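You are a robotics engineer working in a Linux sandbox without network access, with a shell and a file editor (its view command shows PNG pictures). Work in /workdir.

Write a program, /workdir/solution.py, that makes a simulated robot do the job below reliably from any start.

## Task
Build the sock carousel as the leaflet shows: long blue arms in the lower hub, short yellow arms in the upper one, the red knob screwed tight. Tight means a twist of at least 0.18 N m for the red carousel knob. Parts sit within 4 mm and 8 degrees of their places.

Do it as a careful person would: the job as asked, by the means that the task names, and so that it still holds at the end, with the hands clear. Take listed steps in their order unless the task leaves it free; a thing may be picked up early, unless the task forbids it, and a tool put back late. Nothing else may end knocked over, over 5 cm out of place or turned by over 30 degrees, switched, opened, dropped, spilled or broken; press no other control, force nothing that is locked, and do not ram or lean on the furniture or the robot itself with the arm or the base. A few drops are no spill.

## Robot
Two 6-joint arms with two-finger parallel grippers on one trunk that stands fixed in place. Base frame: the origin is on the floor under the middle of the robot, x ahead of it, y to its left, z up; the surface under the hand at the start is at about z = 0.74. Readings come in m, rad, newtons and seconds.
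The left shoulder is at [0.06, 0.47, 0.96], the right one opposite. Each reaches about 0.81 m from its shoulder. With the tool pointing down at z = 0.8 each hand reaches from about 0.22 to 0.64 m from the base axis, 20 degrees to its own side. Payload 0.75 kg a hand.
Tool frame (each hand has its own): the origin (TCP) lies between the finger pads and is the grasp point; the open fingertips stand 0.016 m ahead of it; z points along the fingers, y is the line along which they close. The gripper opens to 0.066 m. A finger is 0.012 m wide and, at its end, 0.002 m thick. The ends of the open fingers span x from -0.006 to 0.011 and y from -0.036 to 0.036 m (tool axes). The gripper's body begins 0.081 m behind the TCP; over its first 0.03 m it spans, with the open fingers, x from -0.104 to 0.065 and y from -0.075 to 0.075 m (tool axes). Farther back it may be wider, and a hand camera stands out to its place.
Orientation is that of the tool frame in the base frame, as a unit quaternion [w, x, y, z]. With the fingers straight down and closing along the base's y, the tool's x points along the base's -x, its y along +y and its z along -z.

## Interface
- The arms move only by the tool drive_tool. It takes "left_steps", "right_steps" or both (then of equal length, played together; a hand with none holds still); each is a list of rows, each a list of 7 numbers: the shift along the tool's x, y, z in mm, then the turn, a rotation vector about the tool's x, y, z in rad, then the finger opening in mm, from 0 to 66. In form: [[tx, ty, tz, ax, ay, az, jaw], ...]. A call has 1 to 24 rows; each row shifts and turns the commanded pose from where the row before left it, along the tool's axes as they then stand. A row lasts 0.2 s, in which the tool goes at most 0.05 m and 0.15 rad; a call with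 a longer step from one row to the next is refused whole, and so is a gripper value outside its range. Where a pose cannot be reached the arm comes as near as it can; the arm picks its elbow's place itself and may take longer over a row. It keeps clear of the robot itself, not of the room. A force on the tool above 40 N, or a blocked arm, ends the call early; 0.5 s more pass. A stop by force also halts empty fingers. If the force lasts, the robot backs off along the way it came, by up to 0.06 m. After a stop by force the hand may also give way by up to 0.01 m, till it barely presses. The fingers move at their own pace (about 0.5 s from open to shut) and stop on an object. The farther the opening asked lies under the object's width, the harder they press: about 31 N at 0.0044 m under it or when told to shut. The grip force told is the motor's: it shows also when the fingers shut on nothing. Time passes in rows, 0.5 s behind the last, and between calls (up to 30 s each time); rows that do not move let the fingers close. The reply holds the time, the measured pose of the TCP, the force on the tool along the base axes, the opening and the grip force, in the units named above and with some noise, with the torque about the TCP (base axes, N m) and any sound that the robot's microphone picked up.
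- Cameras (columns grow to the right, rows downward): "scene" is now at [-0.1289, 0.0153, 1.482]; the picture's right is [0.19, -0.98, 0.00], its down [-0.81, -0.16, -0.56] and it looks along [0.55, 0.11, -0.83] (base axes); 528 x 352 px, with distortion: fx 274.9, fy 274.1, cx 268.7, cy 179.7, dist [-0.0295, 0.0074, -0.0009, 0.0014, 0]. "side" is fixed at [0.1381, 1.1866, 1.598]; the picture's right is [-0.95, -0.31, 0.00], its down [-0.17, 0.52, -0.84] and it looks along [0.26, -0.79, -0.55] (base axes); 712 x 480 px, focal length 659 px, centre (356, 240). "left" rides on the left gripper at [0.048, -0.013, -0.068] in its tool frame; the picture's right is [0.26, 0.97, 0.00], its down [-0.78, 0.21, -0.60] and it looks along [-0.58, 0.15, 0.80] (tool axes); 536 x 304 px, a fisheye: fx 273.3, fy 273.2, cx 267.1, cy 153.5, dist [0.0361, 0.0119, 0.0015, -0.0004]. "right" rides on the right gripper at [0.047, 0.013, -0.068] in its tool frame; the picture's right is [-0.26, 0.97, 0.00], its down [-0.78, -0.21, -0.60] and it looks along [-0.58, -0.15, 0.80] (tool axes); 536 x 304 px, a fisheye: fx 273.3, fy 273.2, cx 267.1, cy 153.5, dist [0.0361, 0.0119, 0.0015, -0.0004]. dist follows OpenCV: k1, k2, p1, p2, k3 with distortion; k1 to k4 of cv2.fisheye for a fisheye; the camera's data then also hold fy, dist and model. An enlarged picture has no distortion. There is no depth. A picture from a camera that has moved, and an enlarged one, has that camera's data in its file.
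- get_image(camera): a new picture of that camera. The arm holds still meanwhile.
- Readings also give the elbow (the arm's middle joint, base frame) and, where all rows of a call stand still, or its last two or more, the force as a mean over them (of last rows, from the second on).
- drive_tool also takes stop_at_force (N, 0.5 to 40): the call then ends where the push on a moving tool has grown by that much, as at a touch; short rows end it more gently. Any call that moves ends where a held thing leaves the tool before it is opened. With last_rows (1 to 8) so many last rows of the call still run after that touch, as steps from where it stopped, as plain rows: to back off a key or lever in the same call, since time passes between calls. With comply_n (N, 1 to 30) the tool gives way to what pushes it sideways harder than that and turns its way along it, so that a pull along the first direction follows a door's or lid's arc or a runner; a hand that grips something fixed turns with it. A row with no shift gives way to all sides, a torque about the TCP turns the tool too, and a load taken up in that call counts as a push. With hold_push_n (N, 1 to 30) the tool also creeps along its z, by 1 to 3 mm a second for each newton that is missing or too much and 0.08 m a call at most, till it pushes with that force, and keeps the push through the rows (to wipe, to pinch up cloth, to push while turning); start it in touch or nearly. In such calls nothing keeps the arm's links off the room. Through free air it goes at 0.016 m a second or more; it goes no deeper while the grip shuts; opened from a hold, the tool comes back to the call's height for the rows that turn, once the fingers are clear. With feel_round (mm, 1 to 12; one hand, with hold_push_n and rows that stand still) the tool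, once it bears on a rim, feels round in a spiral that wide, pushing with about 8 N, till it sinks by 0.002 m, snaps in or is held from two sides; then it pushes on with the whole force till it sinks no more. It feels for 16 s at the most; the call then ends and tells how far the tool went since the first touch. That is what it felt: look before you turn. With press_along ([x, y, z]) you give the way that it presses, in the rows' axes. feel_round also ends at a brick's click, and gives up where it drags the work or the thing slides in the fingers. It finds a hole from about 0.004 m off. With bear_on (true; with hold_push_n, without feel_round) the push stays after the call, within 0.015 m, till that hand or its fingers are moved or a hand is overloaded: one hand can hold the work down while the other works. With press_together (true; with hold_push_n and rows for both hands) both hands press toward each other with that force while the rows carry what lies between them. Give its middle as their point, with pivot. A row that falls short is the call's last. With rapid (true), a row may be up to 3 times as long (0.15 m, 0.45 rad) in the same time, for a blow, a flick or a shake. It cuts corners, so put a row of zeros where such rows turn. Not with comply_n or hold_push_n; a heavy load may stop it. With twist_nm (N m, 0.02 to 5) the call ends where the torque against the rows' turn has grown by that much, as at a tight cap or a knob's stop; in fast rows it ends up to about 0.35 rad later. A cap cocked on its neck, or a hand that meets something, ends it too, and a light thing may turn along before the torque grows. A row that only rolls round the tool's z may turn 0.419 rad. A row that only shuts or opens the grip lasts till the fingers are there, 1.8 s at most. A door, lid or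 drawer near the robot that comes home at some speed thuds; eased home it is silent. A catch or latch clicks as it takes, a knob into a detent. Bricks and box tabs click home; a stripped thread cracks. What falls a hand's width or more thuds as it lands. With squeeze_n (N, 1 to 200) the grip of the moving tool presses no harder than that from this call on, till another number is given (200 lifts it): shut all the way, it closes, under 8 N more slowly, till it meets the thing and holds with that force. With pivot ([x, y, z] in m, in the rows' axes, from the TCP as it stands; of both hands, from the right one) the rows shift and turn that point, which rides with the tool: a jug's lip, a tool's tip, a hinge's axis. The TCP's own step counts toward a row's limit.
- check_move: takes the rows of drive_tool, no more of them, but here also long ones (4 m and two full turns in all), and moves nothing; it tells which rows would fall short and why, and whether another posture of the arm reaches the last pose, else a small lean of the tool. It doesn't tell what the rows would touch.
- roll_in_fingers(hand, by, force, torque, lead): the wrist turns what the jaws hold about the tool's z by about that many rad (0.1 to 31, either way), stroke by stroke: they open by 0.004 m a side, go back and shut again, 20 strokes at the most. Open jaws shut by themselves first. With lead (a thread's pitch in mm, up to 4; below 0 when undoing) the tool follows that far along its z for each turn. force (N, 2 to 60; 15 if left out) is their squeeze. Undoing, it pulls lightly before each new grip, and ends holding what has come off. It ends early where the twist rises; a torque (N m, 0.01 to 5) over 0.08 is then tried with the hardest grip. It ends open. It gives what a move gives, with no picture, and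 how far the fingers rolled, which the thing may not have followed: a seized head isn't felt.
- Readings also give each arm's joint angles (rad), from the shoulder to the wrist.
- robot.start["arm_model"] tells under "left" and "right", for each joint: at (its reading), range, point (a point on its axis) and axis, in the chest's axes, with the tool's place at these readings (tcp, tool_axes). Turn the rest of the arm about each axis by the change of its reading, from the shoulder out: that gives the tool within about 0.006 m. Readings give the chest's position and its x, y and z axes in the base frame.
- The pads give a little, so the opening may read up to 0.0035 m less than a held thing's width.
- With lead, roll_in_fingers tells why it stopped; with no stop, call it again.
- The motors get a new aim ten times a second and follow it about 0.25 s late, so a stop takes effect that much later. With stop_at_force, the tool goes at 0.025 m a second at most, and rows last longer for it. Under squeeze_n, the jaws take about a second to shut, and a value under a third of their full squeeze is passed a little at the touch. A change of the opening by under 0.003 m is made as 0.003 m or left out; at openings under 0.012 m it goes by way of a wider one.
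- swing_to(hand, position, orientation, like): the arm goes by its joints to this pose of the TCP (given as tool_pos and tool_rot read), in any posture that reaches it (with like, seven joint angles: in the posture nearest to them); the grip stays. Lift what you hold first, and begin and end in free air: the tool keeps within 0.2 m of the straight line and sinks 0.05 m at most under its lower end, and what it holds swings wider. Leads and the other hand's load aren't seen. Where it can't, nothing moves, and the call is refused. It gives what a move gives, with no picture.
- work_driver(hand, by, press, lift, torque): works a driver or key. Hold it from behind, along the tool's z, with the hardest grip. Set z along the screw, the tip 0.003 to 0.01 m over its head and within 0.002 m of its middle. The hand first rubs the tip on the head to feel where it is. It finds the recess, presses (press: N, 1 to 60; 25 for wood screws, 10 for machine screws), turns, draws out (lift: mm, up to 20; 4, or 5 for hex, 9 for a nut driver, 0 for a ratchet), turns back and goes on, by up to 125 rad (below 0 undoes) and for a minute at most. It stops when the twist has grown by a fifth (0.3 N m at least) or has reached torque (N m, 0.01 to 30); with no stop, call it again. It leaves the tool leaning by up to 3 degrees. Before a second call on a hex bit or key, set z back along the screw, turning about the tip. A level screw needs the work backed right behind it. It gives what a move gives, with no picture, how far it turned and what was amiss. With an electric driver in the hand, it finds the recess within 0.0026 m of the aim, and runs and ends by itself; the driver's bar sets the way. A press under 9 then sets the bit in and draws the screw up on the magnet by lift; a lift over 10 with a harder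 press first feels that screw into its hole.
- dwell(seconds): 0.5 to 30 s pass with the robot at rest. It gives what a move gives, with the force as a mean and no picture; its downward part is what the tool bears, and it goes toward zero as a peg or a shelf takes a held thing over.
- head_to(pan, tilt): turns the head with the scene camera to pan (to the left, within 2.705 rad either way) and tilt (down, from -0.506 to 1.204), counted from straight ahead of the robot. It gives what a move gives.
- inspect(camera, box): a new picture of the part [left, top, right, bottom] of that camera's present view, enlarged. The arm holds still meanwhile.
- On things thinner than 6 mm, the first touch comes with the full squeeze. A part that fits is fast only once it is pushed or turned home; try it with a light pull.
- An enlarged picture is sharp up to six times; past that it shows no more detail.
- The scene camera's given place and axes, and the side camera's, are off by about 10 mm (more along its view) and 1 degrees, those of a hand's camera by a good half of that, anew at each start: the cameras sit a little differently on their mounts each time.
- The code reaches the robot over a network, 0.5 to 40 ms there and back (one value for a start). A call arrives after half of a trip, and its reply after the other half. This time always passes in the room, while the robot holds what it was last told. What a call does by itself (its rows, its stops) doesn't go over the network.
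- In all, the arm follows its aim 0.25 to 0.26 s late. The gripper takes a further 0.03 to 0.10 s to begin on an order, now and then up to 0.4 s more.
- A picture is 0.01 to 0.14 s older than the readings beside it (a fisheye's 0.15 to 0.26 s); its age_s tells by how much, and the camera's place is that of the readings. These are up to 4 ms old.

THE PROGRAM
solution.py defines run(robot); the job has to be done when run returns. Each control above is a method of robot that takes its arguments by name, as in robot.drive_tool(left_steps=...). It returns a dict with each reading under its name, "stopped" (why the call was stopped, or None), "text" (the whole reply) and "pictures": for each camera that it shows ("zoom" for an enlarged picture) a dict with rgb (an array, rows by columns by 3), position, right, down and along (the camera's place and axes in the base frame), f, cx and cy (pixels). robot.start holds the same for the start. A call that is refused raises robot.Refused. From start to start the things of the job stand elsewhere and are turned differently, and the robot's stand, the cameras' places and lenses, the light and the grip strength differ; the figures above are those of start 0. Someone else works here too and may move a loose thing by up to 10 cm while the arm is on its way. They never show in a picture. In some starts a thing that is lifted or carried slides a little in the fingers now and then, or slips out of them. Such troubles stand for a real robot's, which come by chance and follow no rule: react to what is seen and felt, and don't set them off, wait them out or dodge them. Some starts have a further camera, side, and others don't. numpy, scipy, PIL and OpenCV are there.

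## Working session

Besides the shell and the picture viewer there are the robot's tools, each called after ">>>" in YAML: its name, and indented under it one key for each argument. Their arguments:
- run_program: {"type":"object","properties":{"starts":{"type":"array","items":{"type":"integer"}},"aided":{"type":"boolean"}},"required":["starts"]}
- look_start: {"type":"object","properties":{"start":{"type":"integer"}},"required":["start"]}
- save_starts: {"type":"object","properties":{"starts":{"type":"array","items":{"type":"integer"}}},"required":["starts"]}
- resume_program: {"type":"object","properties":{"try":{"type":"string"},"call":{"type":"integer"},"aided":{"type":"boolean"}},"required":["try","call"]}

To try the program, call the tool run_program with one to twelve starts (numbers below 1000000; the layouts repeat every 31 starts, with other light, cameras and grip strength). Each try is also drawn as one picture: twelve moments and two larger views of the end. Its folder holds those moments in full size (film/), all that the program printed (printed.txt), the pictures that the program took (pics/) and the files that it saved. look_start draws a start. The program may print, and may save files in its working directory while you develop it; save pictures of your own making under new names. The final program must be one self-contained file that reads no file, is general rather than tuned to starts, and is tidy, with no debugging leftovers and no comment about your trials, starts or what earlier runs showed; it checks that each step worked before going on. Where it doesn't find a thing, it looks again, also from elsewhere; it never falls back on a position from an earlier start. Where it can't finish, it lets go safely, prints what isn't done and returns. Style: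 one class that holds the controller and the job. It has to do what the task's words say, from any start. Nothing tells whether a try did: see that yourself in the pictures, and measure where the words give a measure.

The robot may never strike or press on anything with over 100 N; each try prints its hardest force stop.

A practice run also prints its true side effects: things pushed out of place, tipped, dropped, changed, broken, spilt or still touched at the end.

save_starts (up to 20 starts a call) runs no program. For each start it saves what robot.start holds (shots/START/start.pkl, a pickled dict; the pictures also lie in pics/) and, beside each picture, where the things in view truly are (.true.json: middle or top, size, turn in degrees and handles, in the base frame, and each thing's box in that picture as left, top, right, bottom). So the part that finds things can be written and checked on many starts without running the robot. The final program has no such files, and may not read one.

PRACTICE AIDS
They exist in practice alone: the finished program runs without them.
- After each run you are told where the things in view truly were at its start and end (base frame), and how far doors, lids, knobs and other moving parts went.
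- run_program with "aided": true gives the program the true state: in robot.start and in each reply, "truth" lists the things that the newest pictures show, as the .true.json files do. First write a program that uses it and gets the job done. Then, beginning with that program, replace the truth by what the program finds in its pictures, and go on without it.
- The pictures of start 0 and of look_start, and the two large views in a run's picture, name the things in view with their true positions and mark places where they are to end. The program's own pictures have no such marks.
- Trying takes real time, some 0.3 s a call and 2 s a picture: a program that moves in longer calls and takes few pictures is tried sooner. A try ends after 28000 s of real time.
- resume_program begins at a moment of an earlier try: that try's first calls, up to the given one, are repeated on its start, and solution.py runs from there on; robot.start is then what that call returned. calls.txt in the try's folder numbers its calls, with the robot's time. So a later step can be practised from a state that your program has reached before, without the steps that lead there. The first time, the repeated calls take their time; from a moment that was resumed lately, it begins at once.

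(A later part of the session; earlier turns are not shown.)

```bash
cd /workdir && cat src/75_placing.py
```

```text
    # ------------------------------------------------------------------------ fitting a part

    def stack(self):
        """The foot and the round parts that are on its rod, from below."""
        return [self.thing(name) for name in SEATS if any(thing.name == name and thing.fitted for thing in self.things)]

    def core(self):
        return np.vstack([carry(part.pose, part.shape.points) for part in self.stack()])

    def restack(self, work):
        """Makes all that is built follow one of its parts."""
        base = work.pose[:3, 3] - (SEATS[work.name] + work.proud) * UP
        for part in self.stack():
            part.pose = placed(part.pose, base + (SEATS[part.name] + part.proud) * UP)
            for k, arm in part.arms.items():
                arm.pose = at(z=arm.proud) @ slot_pose(part.pose, k)

    def built(self, *but):
        return screens_of([thing for thing in self.things if thing.fitted and thing not in but])

    def watch(self, hand, task, side, unlike):
        """Takes the other hand's camera to where it sees a task from a new side, out of the working hand's way."""
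        viewer = self.other(hand)
        bearing = heading(viewer.shoulder - task.work.pose[:3, 3]) + 35 * side + self.daring * self.random.normal()
        self.open(viewer)
        for span in 190, 300:
            q = self.viewpoint(viewer, task.points(), span, bearing, task.rise, extra=self.arm_points(hand, task.way.low),
                               screens=self.screens(hand) + self.built(task.work), unlike=unlike)
            if q is not None:
                return self.travel(viewer, q)
        raise RuntimeError("no place from which to watch")

    def view(self, hand, task):
        shot = self.snap(self.other(hand), task.points())
        shot.doubt, shot.screens = (3, 0.3), shot.screens + self.built(task.work)
        return shot

    def observe(self, hand, task, shots, steady=False):
        """Measures the held part against the work, which may be taken as steady; False if one does not show."""
        part, work = (Record(shape=thing.shape, pose=thing.pose) for thing in (hand.held, task.work))
        poses, doubt = self.pivots(hand)
        register([part, work], [[pose, work.pose] for pose in poses], shots, 14, 0.1 if steady else 0.02)
        upright = task.work.shape.kind != "hub"
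        if not steady:
            shifts = block(*[np.arange(-12, 13, 2)] * 3) if len(shots) > 1 else across(shots[0], work, 12)
            work.pose = best_move(work, shots, shifts, (0,) if upright else (0, -4, 4, -9, 9), [part])
        fit([part, work], [doubt, spread(0.05 if steady else 4, 0.1 if upright else (1, 1, 4))], shots, (12, 8, 5, 3, 2, 2))
        if min(body.match for body in (part, work, *shots)) < 0.52 - self.daring / 100:
            return False
        if part.shape.kind == "arm" and not steady and tenon_shown(part, shots) < -0.5:
            return False
        self.set_pose(hand.held, part.pose)
        task.work.pose = work.pose
        self.restack(task.work)
        return True

    def leaves_room(self, hand, task):
        """Whether the hand, as it now holds its part, can bring it to its goal without meeting the rod or a hub."""
        postures = [inverse(hand, at(z=height) @ task.goal() @ inv(hand.grip), 1) for height in (20, 0, -12)]
        return all(q is not None and self.clearance(hand, q, self.core(), hand.width, None, 8) > -4 for q in postures)

    def align(self, hand, task, side):
        """Brings the tip of the held part to just above its goal, as seen from two sides."""
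        part, shots = hand.held, []
        for _ in range(4):
            self.watch(hand, task, side, shots)
            side = -side
            if not self.observe(hand, task, shots + [self.view(hand, task)]):
                shots = []
                continue
            turn = np.degrees(norm(gap(part.pose, task.goal())[3:]))
            if shots and turn < 3:
                for height in 6, 4, 3, 2.2, 1.5:
                    miss = self.creep(hand, carry(hand.grip, task.tip), carry(task.goal(), task.tip) + height * UP)
                    if self.held_up(hand):
                        return False
                    if height < 5 and norm(miss[:2]) < 0.6:
                        break
                return True
            if not self.leaves_room(hand, task):
                return False
            if turn > 1:
                self.glide(hand, at(z=20) @ task.goal() @ inv(hand.grip), 4)
            self.creep(hand, carry(hand.grip, task.tip), carry(task.goal(), task.tip) + 11 * UP)
            shots = [self.view(hand, task)]
        return False

    def depth(self, hand, task):
        """Looks how far the held part has gone into its place."""
        if not self.observe(hand, task, [self.view(hand, task)], True):
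            return -np.inf
        miss = carry(task.goal(), task.tip) - carry(hand.held.pose, task.tip)
        return miss[2] if norm(miss[:2]) < 7 else -np.inf

    def sink(self, hand, tip, steps, wiggle=True, aim=None):
        """Lowers the held part by steps, feeling round where it catches; False if it is held up.

        The aim gives way to what guides the part, but not across an arm: there the hub would only turn along.
        """
        point, out = carry(hand.grip, tip), hand.held.pose[:2, 0]
        guided = np.outer(out, out) if hand.held.shape.kind == "arm" else np.eye(2)
        aim = carry(hand.pose, point) if aim is None else aim
        for step in steps:
            here = carry(hand.pose, point)
            aim, lag = np.r_[aim[:2] + guided @ (here - aim)[:2] / 2, here[2] - step], max(2.2, 0.4 * step)
            self.creep(hand, point, aim)
            circle = np.vstack([np.zeros(3), ring(2.5, 0, 4), carry(rz(45), ring(4, 0, 4)), np.zeros(3)])
            for sideways in np.diff(circle, axis=0) if wiggle else ():
                if carry(hand.pose, point)[2] - aim[2] < lag:
                    break
                self.shift(hand, sideways, 2)
            if carry(hand.pose, point)[2] - aim[2] >= lag:
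                return False
        return True

    def descend(self, hand, q):
        """Comes to a posture from a little above it, since a long swing may end too low."""
        if self.room(hand, q, self.arm_points(self.other(hand))) < 24:
            self.park(self.other(hand))
        above = self.shifted(hand, q, (30 * UP, 15 * UP))
        self.travel(hand, next((high for high in above if self.line(hand, q, forward(hand, high), 12)), q))
        self.glide(hand, forward(hand, q))

    def enter(self, hand, task):
        """Takes the held part to the work and so far into its place that it cannot get out sideways."""
        part = hand.held
        self.descend(hand, task.way.q)
        part.task = task
        for side in 1, -1.5, 0.6:
            if self.align(hand, task, side * task.side) and task.start(part.pose[2, 3] - task.goal()[2, 3]):
                return
            self.lift_clear(hand)
            self.measure_grip(hand)
        raise RuntimeError("the %s does not go in" % part.name)

    def lift_clear(self, hand):
        part = hand.held
        self.glide(hand, at(z=max(part.task.goal()[2, 3] + 25 - part.pose[2, 3], 3)) @ hand.pose, 8, False)

    def height_of(self, part, task, shot):
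        """How far above its place a picture shows a part, or None; brings the turn of a hub up to date."""
        base, place, arm = task.base, task.place(), part.shape.kind == "arm"
        turns = range(-8, 9, 4) if arm else range(-36, 36, 6) if part.shape.kind == "hub" else (0,)
        spins = [base.pose @ rz(turn) @ inv(base.pose) for turn in turns]
        pair = seen, below = Record(shape=part.shape, pose=place), Record(shape=base.shape, pose=base.pose)
        shot.doubt, shot.screens = (3, 0.3), shot.screens + self.built(base, part)
        register(pair, [[at(z=z) @ spin @ place, spin @ base.pose if arm else base.pose]
                        for spin in spins for z in (0, 5, 10)], [shot])
        fit(pair, [spread((0.1, 0.1, 3), (1, 1, 3)), spread(0.05, (0.2, 0.2, 3))], [shot], (10, 7, 5, 3, 2))
        if min(seen.match, below.match + 0.15) < 0.5:
            return None
        part.pose = placed(seen.pose, place[:3, 3])
        base.pose = placed(below.pose, base.pose[:3, 3])
        return (seen.pose - place)[2, 3] - (below.pose - base.pose)[2, 3]

    def confirm(self, part):
        """Looks whether a part is in the place it was meant for, and how far it stands proud of it."""
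        task = part.task
        base, viewer, place = task.base, self.other(task.hand), task.place()
        points = np.vstack([carry(place, part.shape.key), carry(base.pose, base.shape.key)])
        points = points[points[:, 2] < place[2, 3] + part.shape.height + 1]
        for hand, rise in (viewer, 28), (task.hand, 35), (viewer, 50):
            self.open(hand)
            shot = self.look(hand, points, 220, heading(hand.shoulder - base.pose[:3, 3]) + self.daring * self.random.normal(),
                             rise, 15, screens=self.screens(self.other(hand)) + self.built(base, part))
            height = shot and self.height_of(part, task, shot)
            if height is not None and -4 < height < task.leeway:
                self.count_fitted(part, height if part.shape.kind in ("arm", "knob") else 0)
                return True
        return False

    def count_fitted(self, part, proud):
        part.fitted, part.proud = True, max(proud, 0)
        if part.shape.kind == "arm":
            part.task.base.arms[part.task.way.slot] = part
        self.restack(part.task.base)

    def leave_in_place(self, hand):
        """Lets go of a part that has been fitted, and looks whether it stays."""
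        part = hand.held
        self.let_go(hand)
        if not self.confirm(part):
            self.miss(part, "is not in its place")

    # ------------------------------------------------------------------------ the round parts

    def way_down(self, hand, grip, jaw, seat):
        """The best posture from which to lower a round part along the rod, and how far above its seat it has to go free."""
        loose = [thing for thing in self.things if not thing.fitted]
        cloud, best = self.obstacles(hand, loose, self.park_posture(self.other(hand))), Record(cost=np.inf)
        for bearing in range(0, 360, 15):
            top, bottom = (placed(rz(bearing), self.foot.pose[:3, 3] + z * UP) @ inv(grip) for z in (ROD_TOP + 25, seat))
            q = self.fine(hand, top)
            if q is None or strain(q) > best.cost:
                continue
            for fall in range(0, max(ROD_TOP - seat - 19, 1), 6):
                low = self.fine(hand, at(z=fall) @ bottom)
                if low is not None and self.clearance(hand, low, cloud, jaw, None, 8) > (3 if hand.held else 5):
                    cost = fall / 2 + strain(q) + strain(low) / 2 + np.abs(low - q).max() / 10
                    if cost < best.cost and self.line(hand, q, at(z=fall) @ bottom, 20):
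                        best = Record(cost=cost, q=q, fall=fall, low=low)
                    break
        return best

    def onto_rod(self, part, steps):
        """Fetches a round part and slides it on the rod's end; gives the hand that still holds it."""
        seat, costs, knob = SEATS[part.name], {}, part.name == "knob"

        def later(hand, grasp):
            if (hand.name, grasp.style) not in costs:
                costs[hand.name, grasp.style] = self.way_down(hand, grasp.grip, min(66, grasp.width + 10), seat).cost
            return costs[hand.name, grasp.style]

        def upright(height):
            return placed(swing_onto(part.pose[:3, 2], UP) @ part.pose, carry(self.foot.pose, height * UP))

        def start(above):
            return (self.sink(hand, np.zeros(3), [above + 3, *steps], aim=upright(ROD_TOP)[:3, 3])
                    and (not knob or self.depth(hand, task) > 1.5))

        hand = self.fetch(part, later)
        way = self.way_down(hand, hand.grip, min(66, hand.width + 11), seat)
        if way.cost == np.inf:
            raise RuntimeError("the %s is held the wrong way" % part.name)
        base = self.stack()[-1]
        task = Record(
            hand=hand, way=way, work=base if knob else self.foot, base=base, tip=np.zeros(3), start=start, side=1,
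            rise=10, leeway=13 if knob else 5, goal=lambda: upright(ROD_TOP), place=lambda: upright(seat),
            points=lambda: carry(self.foot.pose, lathe((28, ROD_TOP - 35), (25, ROD_TOP + 50))))
        self.enter(hand, task)
        return hand

    def add_round(self, name):
        """Slides a round part down the rod to its seat."""
        part = self.thing(name)
        if part.fitted:
            return
        hand = self.onto_rod(part, [7, 7] if name == "cover" else [7, 7, 7])
        depth = part.pose[2, 3] - part.task.place()[2, 3] - part.task.way.fall - 5
        if depth > 30:
            self.park(self.other(hand))
        count = max(int(depth / 16), 0) + 1
        if self.sink(hand, np.zeros(3), [depth / count] * count):
            self.sink(hand, np.zeros(3), [5], False)
        self.leave_in_place(hand)

    # ------------------------------------------------------------------------ the knob

    def set_knob(self):
        """Stands the knob on the thread."""
        knob = self.thing("knob")
        if not knob.fitted:
            hand = self.onto_rod(knob, [])
            self.sink(hand, np.zeros(3), [2, 2], False)
            self.relax(hand)
            self.leave_in_place(hand)

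    def over_knob(self, knob):
        """Brings the nearer hand, open, round the knob from straight above."""
        hand = self.nearest_first(knob)[0]
        self.park(self.other(hand))
        self.open(hand)
        q = inverse(hand, at(*knob.pose[:3, 3] + KNOB_GRIP * UP) @ ry(180), 1)
        if q is None:
            raise RuntimeError("the knob is out of reach")
        q[5] = -STROKE / 2
        home = unit((hand.shoulder - knob.pose[:3, 3]) * (1, 1, 0))
        hand.exit = self.shifted(hand, q, [32 * UP + back * home for back in range(0, 61, 10)])[0]
        self.travel(hand, hand.exit)
        self.glance(hand, knob)
        self.glide(hand, placed(forward(hand, q), knob.pose[:3, 3] + KNOB_GRIP * UP))
        return hand

    def grip_knob(self, hand, knob, roll):
        """Shuts the hand on the knob, with the wrist rolled to an angle and its axis in the knob's."""
        self.set_jaw(hand, 44)
        q = inverse(hand, placed(ry(180), hand.pose[:3, 3]), 0)
        self.swing(hand, np.r_[(hand.q if q is None else q)[:5], roll])
        self.refit(hand, knob, 0.5)
        for _ in range(3):
            if norm(self.creep(hand, np.zeros(3), knob.pose[:3, 3] + KNOB_GRIP * UP) * (1, 1, 0.4)) < 0.8:
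                break
        self.set_jaw(hand, 0)
        if abs(hand.width - HOLDS["knob"][20]) > 4:
            raise RuntimeError("the knob was missed")

    def roll(self, hand, degrees, push, **stops):
        """Rolls the wrist while pushing down; True if the call was stopped."""
        count = int(abs(degrees) / 20) + 1
        rows = [[0, 0, 0, 0, 0, float(np.radians(degrees) / count), 0]] * count
        self.note(self.robot.drive_tool(**{hand.name + "_steps": rows}, hold_push_n=push, **stops))
        return bool(self.reply["stopped"])

    def leave_knob(self, hand, knob):
        """Takes the hand off the knob and looks whether the knob is down on the cover."""
        self.open(hand)
        self.swing(hand, hand.q)
        self.swing(hand, np.r_[hand.exit[:5], hand.q[5]])
        if not self.confirm(knob):
            knob.fitted = False
            self.miss(knob, "is not on the rod")
        if knob.proud > 1.5:
            raise RuntimeError("the knob is not down on the cover")

    def run_knob_down(self):
        """Turns the knob till it resists; after a setback it first backs it off, in case it was cocked."""
        self.set_knob()
        knob = self.thing("knob")
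        hand = self.over_knob(knob)
        if self.daring and knob.proud > 5:
            self.grip_knob(hand, knob, STROKE / 2)
            self.roll(hand, -STROKE, 3)
        for _ in range(10):
            self.grip_knob(hand, knob, -STROKE / 2)
            if self.roll(hand, STROKE, 4, twist_nm=TWIST / 2):
                break
            knob.pose = at(z=-PITCH * STROKE / 360) @ knob.pose
        self.leave_knob(hand, knob)

    def tighten_knob(self):
        """Turns the knob by small steps up to its twist, pushing so hard that the foot does not turn along."""
        knob = self.thing("knob")
        hand = self.over_knob(knob)
        for push in 16, 23, 30:
            self.grip_knob(hand, knob, -STROKE / 2)
            twists = [0, 0]
            while len(twists) < 22 and np.mean(twists[-2:]) < TWIST and not self.roll(hand, 4, push):
                twists.append(abs(self.reply[hand.name + "_wrist_torque"][2]))
            if np.mean(twists[-2:]) >= TWIST:
                return self.leave_knob(hand, knob)
        raise RuntimeError("the knob does not get tight")

    # ------------------------------------------------------------------------ the foot

    def choose_site(self):
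        """The best place to which the foot can slide: one hand has to reach its top from straight above."""
        here = self.foot.pose[:3, 3]
        sites = np.vstack([here, block(self.front[0] + np.arange(60, 200, 7), np.arange(-240, 241, 8), (here[2],))])
        ways = np.linspace(here, sites, 12)[..., :2]

        def room(*things):
            return cKDTree(np.vstack([carry(thing.pose, thing.shape.points)[:, :2] for thing in things])).query(ways)[0]

        near, far = np.sort([norm((sites - hand.shoulder)[:, :2], axis=1) for hand in self.hands], axis=0)
        boards, moved = room(*self.boards), norm(sites - here, axis=1)
        costs = (5 * np.maximum(near - 520, 0) + np.maximum(far - 600, 0) / 3 + moved / 20 + 15 * (moved > 0)
                 + 2 * np.maximum(self.front[0] + 80 - sites[:, 0], 0) + 1000 * (boards.min(0) < min(84, boards[0, 0] - 1)))
        for part in self.loose(self.left) + self.loose(self.right):
            apart = room(part)
            costs += 8 * (apart.min(0) < 90) + 8 * (apart[-1] < 160)
        return sites[np.argmin(costs)]

    def off_way(self, points):
        """How far points lie to the side of the foot's way to its site."""
        way = np.linspace(self.foot.pose[:3, 3], self.site, 20)
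        return cKDTree(way[:, :2]).query(points[:, :2])[0]

    def shaded(self, part):
        """Whether a part could not be taken once the arms hang round the rod."""
        apart = norm((carry(part.pose, part.shape.points) - self.site)[:, :2], axis=1).min()
        if not 160 < apart < 230:
            return apart < 230
        self.things.append(Record(name="canopy", shape=SHAPES["canopy"], pose=at(*self.site)))
        plan = self.plan_take(part)
        self.things.pop()
        return plan is None

    def make_room(self):
        """Moves the parts away that lie in the foot's way, or are needed late and would then be under the arms."""
        parts = sorted(self.loose(self.left) + self.loose(self.right), key=self.urgency)
        early = [next((part for part in parts if part.name == name), None) for name in ("post", "blue hub", "blue arm")]
        for part in parts:
            if self.off_way(carry(part.pose, part.shape.points)).min() < 86 or part not in early and self.shaded(part):
                if self.plan_take(part):
                    self.examine_or_miss(part)
                    self.move_aside(part)

    def set_foot(self):
        """Gets the foot to a good site with room round it; chooses the site anew if the foot was moved off it."""
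        if self.site is None or self.settled and norm((self.foot.pose[:3, 3] - self.site)[:2]) > 30:
            self.site, self.settled = self.choose_site(), False
        if not self.settled:
            self.make_room()
            self.slide_foot()
            self.settled = True

    def slide_foot(self):
        """Slides the foot to its site, by its rod."""
        foot = self.foot
        self.find_foot()
        shift = (self.site - foot.pose[:3, 3]) * (1, 1, 0)
        if norm(shift) < 9:
            return
        built = [thing for thing in self.things if thing.fitted]
        clouds = {hand: self.obstacles(hand, built, self.park_posture(self.other(hand))) for hand in self.hands}

        def later(hand, grasp):
            way = [self.fine(hand, at(*shift * share) @ foot.pose @ grasp.tool) for share in (1, 0.5)]
            if not 30 < grasp.style[1] < 85 or any(q is None or self.clearance(hand, q, clouds[hand], 30) < 8 for q in way):
                return np.inf
            return abs(way[0][3]) / 10 + abs(grasp.style[1] - 65) / 5 + grasp.middle[2] / 15

        plans = filter(None, (self.choose_grasp(hand, foot, later) for hand in self.hands))
        plan = min(plans, key=lambda plan: plan.cost, default=None)
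        if plan is None:
            raise RuntimeError("the foot cannot be taken")
        self.take(foot, plan, 20)
        hand = plan.hand
        goal = at(*shift) @ hand.pose
        self.glide(hand, at(z=4) @ goal, 6, False)
        self.shift(hand, (goal[:3, 3] - hand.pose[:3, 3]) * (1, 1, 0))
        self.relax(hand)
        foot.pose = at(*foot.pose[:2, 3], TABLE)
        self.restack(foot)
        self.let_go(hand, 20)
        self.park(hand)
        self.find_foot()
        if norm((self.site - foot.pose[:3, 3])[:2]) > 14 + self.daring:
            raise RuntimeError("the foot did not get to its site")

    def find_foot(self, least=0):
        """Looks with the scene camera whether the foot stands more than a least distance off its place."""
        foot = self.foot
        shot = self.overview(carry(foot.pose, foot.shape.key), 25)
        shot.screens = shot.screens + self.built(foot)
        seen = Record(shape=foot.shape, pose=at(*foot.pose[:2, 3], TABLE))
        if self.locate(seen, shot, 25, doubt=((8, 8, 1), 0.1)) < 0.45:
            loose = [thing for thing in self.things if not thing.fitted]
            known, self.things = self.things, loose
            seen = self.search("foot", [self.overview(TABLE_VIEW)], self.area(0))
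            self.things = known
        if seen.match > 0.4 and norm((seen.pose - foot.pose)[:3, 3]) > least:
            foot.pose = seen.pose
            self.restack(foot)
```

```bash
cd /workdir && cat src/80_arms.py; cat exp.py
```

```text
    # ------------------------------------------------------------------------ the arms

    def ways_in(self, hand, grip, hub, headings):
        """For each heading at which an arm with this grip can be put into a hub: the cost and the postures."""
        core, ways, room = self.core(), [], None
        for bearing in headings:
            tool = slot_pose(placed(rz(bearing), hub.pose[:3, 3]), 0) @ inv(grip)
            q, low = self.fine(hand, at(z=TENON + 25) @ tool), self.fine(hand, tool)
            if q is not None and low is not None and np.abs(q - low).max() < 25:
                room = room or room_round(hand_bodies(18), carry(inv(tool), core), 12)
                if room < (1.5 if hand.held else 5):
                    return []
                cramped = inverse(hand, at(z=TENON + 70) @ tool) is None
                ways.append(Record(cost=strain(q) + strain(low) / 2 + 90 / room + 40 * cramped, heading=bearing, q=q, low=low))
        return ways

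    def way_in(self, hand, grip, hub, turning):
        """The best way to a free slot, if need be after turning the hub."""
        slots = {k: heading(slot_pose(hub.pose, k)[:3, 0]) for k in range(5) if k not in hub.arms}
        others = [bearing for bearing in range(0, 360, 20) if min(abs(wrap(bearing - slot)) for slot in slots.values()) > 6]
        ways = self.ways_in(hand, grip, hub, [*slots.values(), *(others if turning and hub.arms else ())])
        for way in ways:
            way.slot = min(slots, key=lambda k: abs(wrap(way.heading - slots[k])))
            way.turn = wrap(way.heading - slots[way.slot])
            way.turn *= abs(way.turn) > 3
            way.cost += (25 + abs(way.turn) / 15) * bool(way.turn)
        return min(ways, key=lambda way: way.cost, default=Record(cost=np.inf, turn=0))

    def stroke(self, hand, hub, turn):
        """The best path for a fingertip that turns a hub by one of its arms, or None."""
        axis, best = hub.pose[:3, 3], None
        home, way = heading(axis - hand.shoulder), np.sign(turn)
        other = self.other(hand)
        cloud = self.obstacles(hand, hub.arms.values(), other.q if other.held else self.park_posture(other))
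        own = np.vstack([carry(arm.pose, arm.shape.points) for arm in hub.arms.values()])
        for arm, lean, roll in itertools.product(hub.arms.values(), (0, 20, 35, 50), (0, 180)):
            radius, first = arm.shape.end - 5, heading(arm.pose[:3, 0])
            tool = rz(home) @ ry(180 - lean) @ rz(roll) @ at(-2.5, 0, -16)
            facing = np.radians(first + turn - home)
            girth = 3.7 + 6.5 * abs(np.sin(facing)) + 3 * abs(np.cos(facing))
            bearings = np.linspace(first - 20 * way, first + turn - np.degrees(girth / radius) * way, int(abs(turn) / 5) + 6)
            poses = [at(*carry(at(*axis) @ rz(bearing), (radius, 0, 23))) @ tool for bearing in bearings]
            path = [self.fine(hand, pose) for pose in (at(z=35) @ poses[0], *poses, at(z=35) @ poses[-1])]
            if all(q is not None for q in path) and np.abs(np.diff(path, axis=0)).max() < 25:
                cost = np.mean([strain(q) for q in path]) + lean / 3 + roll / 60
                if ((best is None or cost < best.cost) and self.clearance(hand, path[1], own, 0, None, 8) > 5
                        and all(self.clearance(hand, q, cloud, 0, None, 15) > 10 for q in path)):
                    best = Record(cost=cost, hand=hand, path=path)
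        return best

    def turn_hub(self, hub, turn):
        """Turns a hub by about so many degrees, or by a part of that if no more can be reached."""
        for turn in turn, turn / 2, turn - 360 * np.sign(turn), turn / 4:
            strokes = [self.stroke(hand, hub, turn) for hand in self.hands if not hand.held]
            if any(strokes):
                break
        else:
            raise RuntimeError("the hub cannot be turned")
        stroke = min(filter(None, strokes), key=lambda stroke: stroke.cost)
        hand = stroke.hand
        self.park(self.other(hand))
        self.set_jaw(hand, 0)
        self.travel(hand, stroke.path[0])
        self.glide(hand, forward(hand, stroke.path[1]))
        self.follow(hand, stroke.path[2:-1], False)
        self.follow(hand, stroke.path[-3:-2], False)
        self.glide(hand, at(z=35) @ hand.pose)
        hub.pose = hub.pose @ rz(turn)
        self.restack(hub)
        self.find_turn(hand, hub)

    def bring_slot(self, hand, grip, hub):
        """Turns a hub till a free slot stands where a hand with this grip can fill it."""
        for _ in range(3):
            turn = self.way_in(hand, grip, hub, True).turn
            if turn:
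                self.turn_hub(hub, turn)

    def find_turn(self, hand, hub):
        """Measures how a hub is turned, by its arms."""
        self.open(hand)
        arms, points = list(hub.arms.values()), carry(hub.pose, ring(hub.arms[min(hub.arms)].shape.end, 28, 8))
        shots = [self.look(hand, points, 270, heading(hand.shoulder - hub.pose[:3, 3]), 55, 20), self.overview(points, 20)]
        shots, first, best = [shot for shot in shots if shot], hub.pose, (-np.inf, hub.pose)
        for shot in shots:
            shot.doubt = (3, 0.2)
        for turn in range(-180, 180, 2):
            hub.pose = first @ rz(turn)
            self.restack(hub)
            score = sum(sum(slide(thing, [shot], grid(6, 3), 4) for thing in (hub, *arms)).max() for shot in shots)
            best = max(best, (score - abs(turn) / 1000, hub.pose), key=lambda option: option[0])
        hub.pose = best[1]
        self.restack(hub)
        fit([hub, *arms], [spread(2, (1, 1, 3))] * (len(arms) + 1), shots, (16, 12, 8, 5, 3, 2))
        turns = [heading((inv(slot_pose(hub.pose, k)) @ arm.pose)[:3, 0]) for k, arm in hub.arms.items()]
        hub.pose = placed(hub.pose @ rz(np.mean(turns)), first[:3, 3])
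        self.restack(hub)

    def buried(self, part):
        """Whether another loose part lies over a part."""
        own = carry(part.pose, part.shape.points)
        tree = cKDTree(own[:, :2])
        for other in self.things:
            if other is not part and not other.fitted:
                points = carry(other.pose, other.shape.points)
                apart, nearest = tree.query(points[:, :2])
                if (apart < 4).any() and np.mean((points[:, 2] - own[nearest, 2])[apart < 4]) > 0:
                    return True
        return False

    def urgency(self, part):
        """Sorts loose parts: those on top of others and near the rod come first, then the upright ones."""
        apart = norm((carry(part.pose, part.shape.middle) - self.site)[:2])
        return (1000 * self.buried(part) - 300 * (apart < 220) + 100 * (part.pose[2, 2] < 0.7) + min(apart, 400)
                + 20 * self.daring * self.random.random())

    def add_arm(self, name, count):
        """Puts one more arm into a hub, unless it has so many, and sees that all are down in their slots."""
        hub, costs = self.thing(name), {}

        def later(hand, grasp):
            key = hand.name, grasp.style, hub.pose.tobytes()
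            if key not in costs:
                upright = abs(grasp.across[1]) > 0.9 and grasp.grip[2, 2] < 0
                costs[key] = self.way_in(hand, grasp.grip, hub, True).cost + 0.3 * grasp.middle[0] if upright else np.inf
            return costs[key]

        if len(hub.arms) < count:
            arms = [thing for thing in self.things if thing.name == hub.name.replace("hub", "arm") and not thing.fitted]
            arms.sort(key=self.urgency)
            arm = next(filter(self.plan_take, arms), arms[0])
            self.insert(self.fetch(arm, later, lambda plan: self.bring_slot(plan.last, plan.final.grip, hub)), hub)
        for arm in hub.arms.values():
            for _ in range(2):
                if arm.proud > 2.6:
                    self.press_home(arm)
            if arm.proud > 3.5 + self.daring / 5:
                raise RuntimeError("a %s does not go down" % arm.name)

    def insert(self, hand, hub):
        """Puts the arm in a hand into a free slot."""
        arm = hand.held
        if self.way_in(hand, hand.grip, hub, False).cost == np.inf:
            self.bring_slot(hand, hand.grip, hub)
        way = self.way_in(hand, hand.grip, hub, False)
        if way.cost == np.inf:
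            raise RuntimeError("no free slot is within reach")

        def start(above):
            self.sink(hand, task.tip, [above + 2, 4], False, carry(task.goal(), task.tip))
            depth = self.depth(hand, task)
            for enough in TENON - 2, 12:
                if 1 < depth < enough:
                    count = int((TENON + 2 - depth) / 5) + 1
                    out = arm.pose[:3, 0] * (1, 1, 0)
                    in_line = hub.pose[:3, 3] + out * ((carry(arm.pose, task.tip) - hub.pose[:3, 3]) @ out)
                    self.sink(hand, task.tip, [(TENON + 2 - depth) / count] * count, enough < 15, in_line)
                    depth = self.depth(hand, task)
            return depth > 10

        home = heading(self.other(hand).shoulder - hub.pose[:3, 3])
        task = Record(
            hand=hand, way=way, work=hub, base=hub, tip=-TENON * UP, start=start, rise=25, leeway=14,
            side=np.sign(wrap(way.heading - home, 180)) or 1,
            goal=lambda: slot_pose(hub.pose, way.slot) @ at(0.6, 0, TENON), place=lambda: slot_pose(hub.pose, way.slot),
            points=lambda: np.vstack([carry(hub.pose, hub.shape.key[::4]),
                                      carry(arm.pose, np.vstack([block((-6, 6), (-4, 4), (-20, -10, 10)), (70, 0, 5)]))]))
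        self.enter(hand, task)
        self.relax(hand)
        self.leave_in_place(hand)

    def press_home(self, arm):
        """Presses an arm that stands proud into its slot, with the shut fingers' lowest edge over its tenon."""
        spot, options = carry(arm.pose, (5, 0, 9.5)), []
        for hand in self.hands:
            cloud = self.obstacles(hand, [arm], self.park_posture(self.other(hand)))
            for turn, lean, (roll, edge) in itertools.product(range(-75, 76, 25), (25, 40, 55), ((0, 9), (180, -4))):
                tool = at(*spot) @ rz(heading(-arm.pose[:3, 0]) + turn) @ ry(180 - lean) @ rz(roll) @ at(-edge, 0, -16)
                low, high = self.fine(hand, tool), self.fine(hand, at(z=30) @ tool)
                if low is not None and high is not None and all(self.clearance(hand, q, cloud, 0) > 2 for q in (low, high)):
                    cost = strain(low) + abs(turn) / 5 + lean / 4 + 15 * (hand is not arm.task.hand)
                    options.append((cost + self.daring * self.random.random(), hand, high, np.array([edge, 0, 16.0])))
        if not options:
            raise RuntimeError("the %s cannot be pressed" % arm.name)
        _, hand, high, tip = min(options, key=lambda option: option[0])
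        self.set_jaw(hand, 0)
        self.travel(hand, high)
        for height in 12, 6, 3:
            self.creep(hand, tip, spot + height * UP)
        self.creep(hand, tip, spot - (arm.proud + 4) * UP, 2)
        self.glide(hand, forward(hand, high))
        if not self.confirm(arm):
            arm.proud = 0

    def line_up(self):
        """Turns the yellow arms over the blue ones."""
        lower, upper = self.thing("blue hub"), self.thing("yellow hub")
        for _ in range(5):
            self.park(self.right)
            for hub in lower, upper:
                self.find_turn(self.left, hub)
            turn = wrap(heading(lower.pose[:3, 0]) - heading(upper.pose[:3, 0]), 72)
            if abs(turn) < 2.5:
                return
            self.turn_hub(upper, turn)
"dev: logging subclass"
from dev import *
import tru
from t10 import report
import builtins,resource
core.print=lambda *a: log('PRINT',*a,[f.name for f in traceback.extract_tb(sys.exc_info()[2]) if f.filename.endswith('core.py')][1:] if sys.exc_info()[0] else '')
core.ATTEMPTS=5
D=[1,1,1,57.3,57.3,57.3]
class Dev(CarouselBuilder):
    n=0
    def snap(self,*a,**k):
        s=super().snap(*a,**k); Dev.n+=1; s.n=Dev.n; return s
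    def overview(self,*a,**k):
        s=super().overview(*a,**k); Dev.n+=1; s.n=Dev.n; return s
    def save(self,things,shots,tag):
        for s in shots: cv2.imwrite(f'{s.n:03d}_{tag}.jpg'.replace(' ',''),draw(things,s))
    def locate(self,thing,shots,*a,**k):
        p=thing.pose; m=super().locate(thing,shots,*a,**k); shots=[shots]; log(' locate',shots[0].n,thing.shape.kind,'%.2f %d'%(m,thing.score),thing.pose[:3,3],gap(p,thing.pose)*D); self.save([thing],shots,thing.shape.kind); return m
    def swing(self,hand,q):
        try: super().swing(hand,q)
        except self.robot.Refused:
            o=self.other(hand); log(' refused',hand.name,hand.q.round(),'->',q.round(),forward(hand,q)[:3,3].round(),'room %.0f'%self.room(hand,q,self.arm_points(o)),'other',o.q.round()); raise
    def creep(self,hand,point,target,*a):
        e=target-carry(hand.pose,point); a0=forward(hand,hand.aim)[:3,3]; m=super().creep(hand,point,target,*a); log('  creep',e.round(1),'cmd',(forward(hand,hand.aim)[:3,3]-a0).round(1),'->',m.round(1),'F',self.reply[hand.name+'_contact_force'],'ex %.1f'%norm((forward(hand,hand.aim)-forward(hand,np.clip(hand.aim,self.lead(hand,hand.q,-1),self.lead(hand,hand.q,1))))[:3,3])); return m
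    def held_up(self,hand):
        r=super().held_up(hand); r and log('HELDUP',hand.name); return r
    def leaves_room(self,hand,task):
        r=super().leaves_room(hand,task); r or log('NOROOM',hand.name); return r
    def bottom_out(self,hand,thing,grasp):
        p=hand.pose; super().bottom_out(hand,thing,grasp); grasp.deeper.any() and log(' deeper',(hand.pose-p)[:3,3].round(1))
    def sink(self,hand,tip,steps,*a,**k):
        z=hand.pose[2,3]; c=self.robot.n; r=super().sink(hand,tip,steps,*a,**k); log(' sink',r,'%.1f of %.1f'%(z-hand.pose[2,3],sum(steps)),'extra calls',self.robot.n-c-len(steps)); return r
    def glide(self,hand,goal,*a,**k):
        r=super().glide(hand,goal,*a,**k); log('  glide',hand.name,goal[:3,3].round(),'miss',(goal[:3,3]-hand.pose[:3,3]).round(1),np.degrees(gap(hand.pose,goal)[3:]).round(1),'q',hand.q.round(0),'F',self.reply[hand.name+'_contact_force'],'w %.1f'%hand.width); return r
    def set_jaw(self,hand,*a):
        p=hand.pose; super().set_jaw(hand,*a)
        if a[0]==0 or len(a)>1: log('  jaw',hand.name,a,'%.1f'%hand.width,self.reply[hand.name+'_grasp_force'],(hand.pose[:3,3]-p[:3,3]).round(1))
    def spy_fit(self,f,*a,**k):
        old=core.fit; seen=[]
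        def g(things,d,shots,*b): r=old(things,d,shots,*b); seen.append((things,shots)); return r
        core.fit=g
        try: return f(*a,**k),seen[-1]
        finally: core.fit=old
    def observe(self,hand,task,shots,steady=False):
        p,w=hand.held.pose,task.work.pose; c=[s.pose for s in shots]
        pickle.dump(dict(shots=[pack(s)|dict(rgb=cv2.imencode('.jpg',s.rgb.clip(0,255).astype(np.uint8),[1,96])[1],doubt=s.doubt,screens=[(a,k,t) for a,k,t in s.screens if len(k.corners)<17]) for s in shots],part=(hand.held.name,p),work=(task.work.name,w),arms=[(a.name,a.pose) for a in task.work.arms.values()],pivots=self.pivots(hand),steady=steady),open(f'obs_{shots[-1].n:03d}.pkl','wb'))
        r,((part,work),_)=self.spy_fit(super().observe,hand,task,shots,steady); self.save([part,work],shots,'obs')
        log(' observe',[s.n for s in shots],r,'%.2f %.2f'%(part.match,work.match),np.array([s.match for s in shots]),'part',(gap(p,part.pose)*D).round(1),'work',(work.pose[:3,3]-w[:3,3]).round(1),np.degrees(gap(w,work.pose)[3:]).round(1),'cam',*[(s.pose-a)[:3,3].round(1) for s,a in zip(shots,c)],'sep %.0f'%angle(shots[0].pose[:3,3]-w[:3,3]-(238*UP if task.work is self.foot else 0),shots[-1].pose[:3,3]-w[:3,3]-(238*UP if task.work is self.foot else 0)),'tip',(carry(inv(task.goal()),carry(part.pose,task.tip))-task.tip).round(1)); return r
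    def height_of(self,part,task,shot):
        c=shot.pose; r,(pair,_)=self.spy_fit(super().height_of,part,task,shot); self.save(pair,[shot],'conf'); log(' height',shot.n,part.name,r and round(r,1),np.array([t.match for t in pair]),'cam',(shot.pose-c)[:3,3].round(1)); return r
    def confirm(self,part):
        r=super().confirm(part); log('confirm',part.name,r); return r
    def refit(self,hand,thing,tilt):
        p=thing.pose; old=self.snap; keep=[]
        def sn(*a,**k): keep.append(old(*a,**k)); return keep[-1]
        self.snap=sn
        try: super().refit(hand,thing,tilt)
        finally: del self.snap
        self.save([thing],keep,'grip'); log(' grip',keep[0].n,(gap(p,thing.pose)*D).round(1))
    def roll(self,hand,*a,**k):
        r=super().roll(hand,*a,**k); R=self.reply; n=hand.name; log(' roll',a,'q6 %.1f'%hand.q[5],hand.pose[:3,3].round(1),'F',R[n+'_contact_force'],'T',R[n+'_wrist_torque'],'w %.1f'%hand.width); return r
    def press_home(self,arm): p=arm.proud; super().press_home(arm); log('PRESS %.1f -> %.1f'%(p,arm.proud))
    def put_down(self,hand): t=hand.held; super().put_down(hand); log('PUT',t.name,t.pose[:3,3].round(),'tilt %.0f'%angle(t.pose[:3,2],UP))
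    def choose_site(self): s=super().choose_site(); log('site',self.foot.pose[:3,3].round(),s.round(),[int(norm((s-h.shoulder)[:2])) for h in self.hands]); return s
    def plan_fetch(self,thing,later):
        t=time.process_time(); p=super().plan_fetch(thing,later); log('plan',thing.name,thing.pose[:3,3].round(),p and (p.hand.name,p.last.name,p.grasp.style[:4],p.final.style[:4],'room %.1f cost %.0f'%(p.room,p.cost),p.q.round()),'%.1fs'%(time.process_time()-t)); return p
    def enter(self,hand,task):
        log('enter',hand.name,hand.held.name,' '.join('%s=%s'%(k,np.round(v)) for k,v in vars(task.way).items())); return super().enter(hand,task)
    def meeting(self,g,*a):
        t=time.process_time(); q=super().meeting(g,*a); log('meeting',q.round(),forward(g,q)[:3,3].round(),'%.1fs'%(time.process_time()-t)); return q
    def survey(self,hand):
        t=time.process_time(); shots=super().survey(hand); self.save(self.things+self.boards,shots,'survey'); pickle.dump([pack(s)|dict(screens=s.screens) for s in shots],open(f'survey_{hand.name}.pkl','wb')); log('survey',[s.size for s in shots],[int(s.f) for s in shots],'%.0fs'%(time.process_time()-t)); return shots
    def first_look(self):
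        s=super().first_look(); pickle.dump(pack(s)|dict(screens=s.screens),open('scene.pkl','wb')); log('rough',self.front,report(self,start_no())); return s
    def calibrate_all(self,shot):
        e=self.eye; super().calibrate_all(shot); log('eye',gap(e,self.eye)*D,self.front); log('cal',[(h.offset,gap(h.nominal,h.mount)[:3]) for h in self.hands],np.array([s.miss for s in self.sightings]))
    def prepare(self):
        super().prepare(); log('fine',report(self,start_no(),False),np.array([x.match for x in self.boards]))
    def search(self,name,shots,region):
        t=super().search(name,shots,region)
        if region.sum()<2000 or self.lost:
            self.save([t],shots,'exam'); log(' examine',shots[0].n,name,'%.2f'%t.match,t.pose[:3,3].round(1),'hd %.0f tilt %.0f'%(heading(t.pose[:3,0]),angle(t.pose[:3,2],UP)))
        return t
    def turn_hub(self,hub,turn):
        p=hub.pose; log('turn',turn); super().turn_hub(hub,turn); log(' turned %.1f'%heading((inv(p)@hub.pose)[:3,0]))
    def find_turn(self,hand,hub):
        old=core.fit; t=time.process_time()
        def f(things,d,shots,*a):
            r=old(things,d,shots,*a); self.save(things,shots,'turn'); log(' find_turn',shots[0].n,np.array([x.match for x in things]),np.array([heading(x.pose[:3,0])%72 for x in things]).round(1)); return r
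        core.fit=f
        try: super().find_turn(hand,hub)
        finally: core.fit=old
    def checkpoint(self,tag):
        r=self.robot; rep=self.reply; tr=self.troubles; tasks=[(t,t.task) for t in self.things+self.lost]; self.robot=self.reply=self.troubles=None
        for t,_ in tasks: t.task=None
        pickle.dump((self,Dev.n),open(f'cp_{tag}.pkl','wb')); self.robot=r; self.reply=rep; self.troubles=tr
        for t,k in tasks: t.task=k
        log('CHECKPOINT',tag,'call',r.n,'t',rep['time'],'real %.0f cpu %.0f mem %d'%(time.time()-r.t0,time.process_time(),resource.getrusage(0).ru_maxrss//1024))
def start_no(): return int(os.getcwd().split('start')[-1].split('_')[0])
def resume(robot,run,tag):
    b,Dev.n=pickle.load(open(f'/workdir/runs/{run}/cp_{tag}.pkl','rb')); r=Spy(robot); now=robot.start; r.start=pickle.load(open(f'/workdir/runs/{run}/start.pkl','rb')); pickle.dump(r.start,open('start.pkl','wb')); b.robot=r; b.troubles=(RuntimeError,r.Refused); b.note(now)
    for t in b.things+b.boards+b.lost: t.shape=SHAPES[t.name]
    return b
def go(robot,run=None,tag=None,last=99):
    try:
        if run: b=resume(robot,run,tag)
        else: b=Dev(Spy(robot)); pickle.dump(robot.start,open('start.pkl','wb'))
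        for k,step in enumerate(b.steps()):
            if run and k<=tag: continue
            if k>last: break
            log('STEP',k,step[0]); b.persist(*step[1:]); b.checkpoint(k)
        if last==99: b.stand_clear()
        log('DONE')
        return b
    except Exception: log('FAILED',traceback.format_exc())
```

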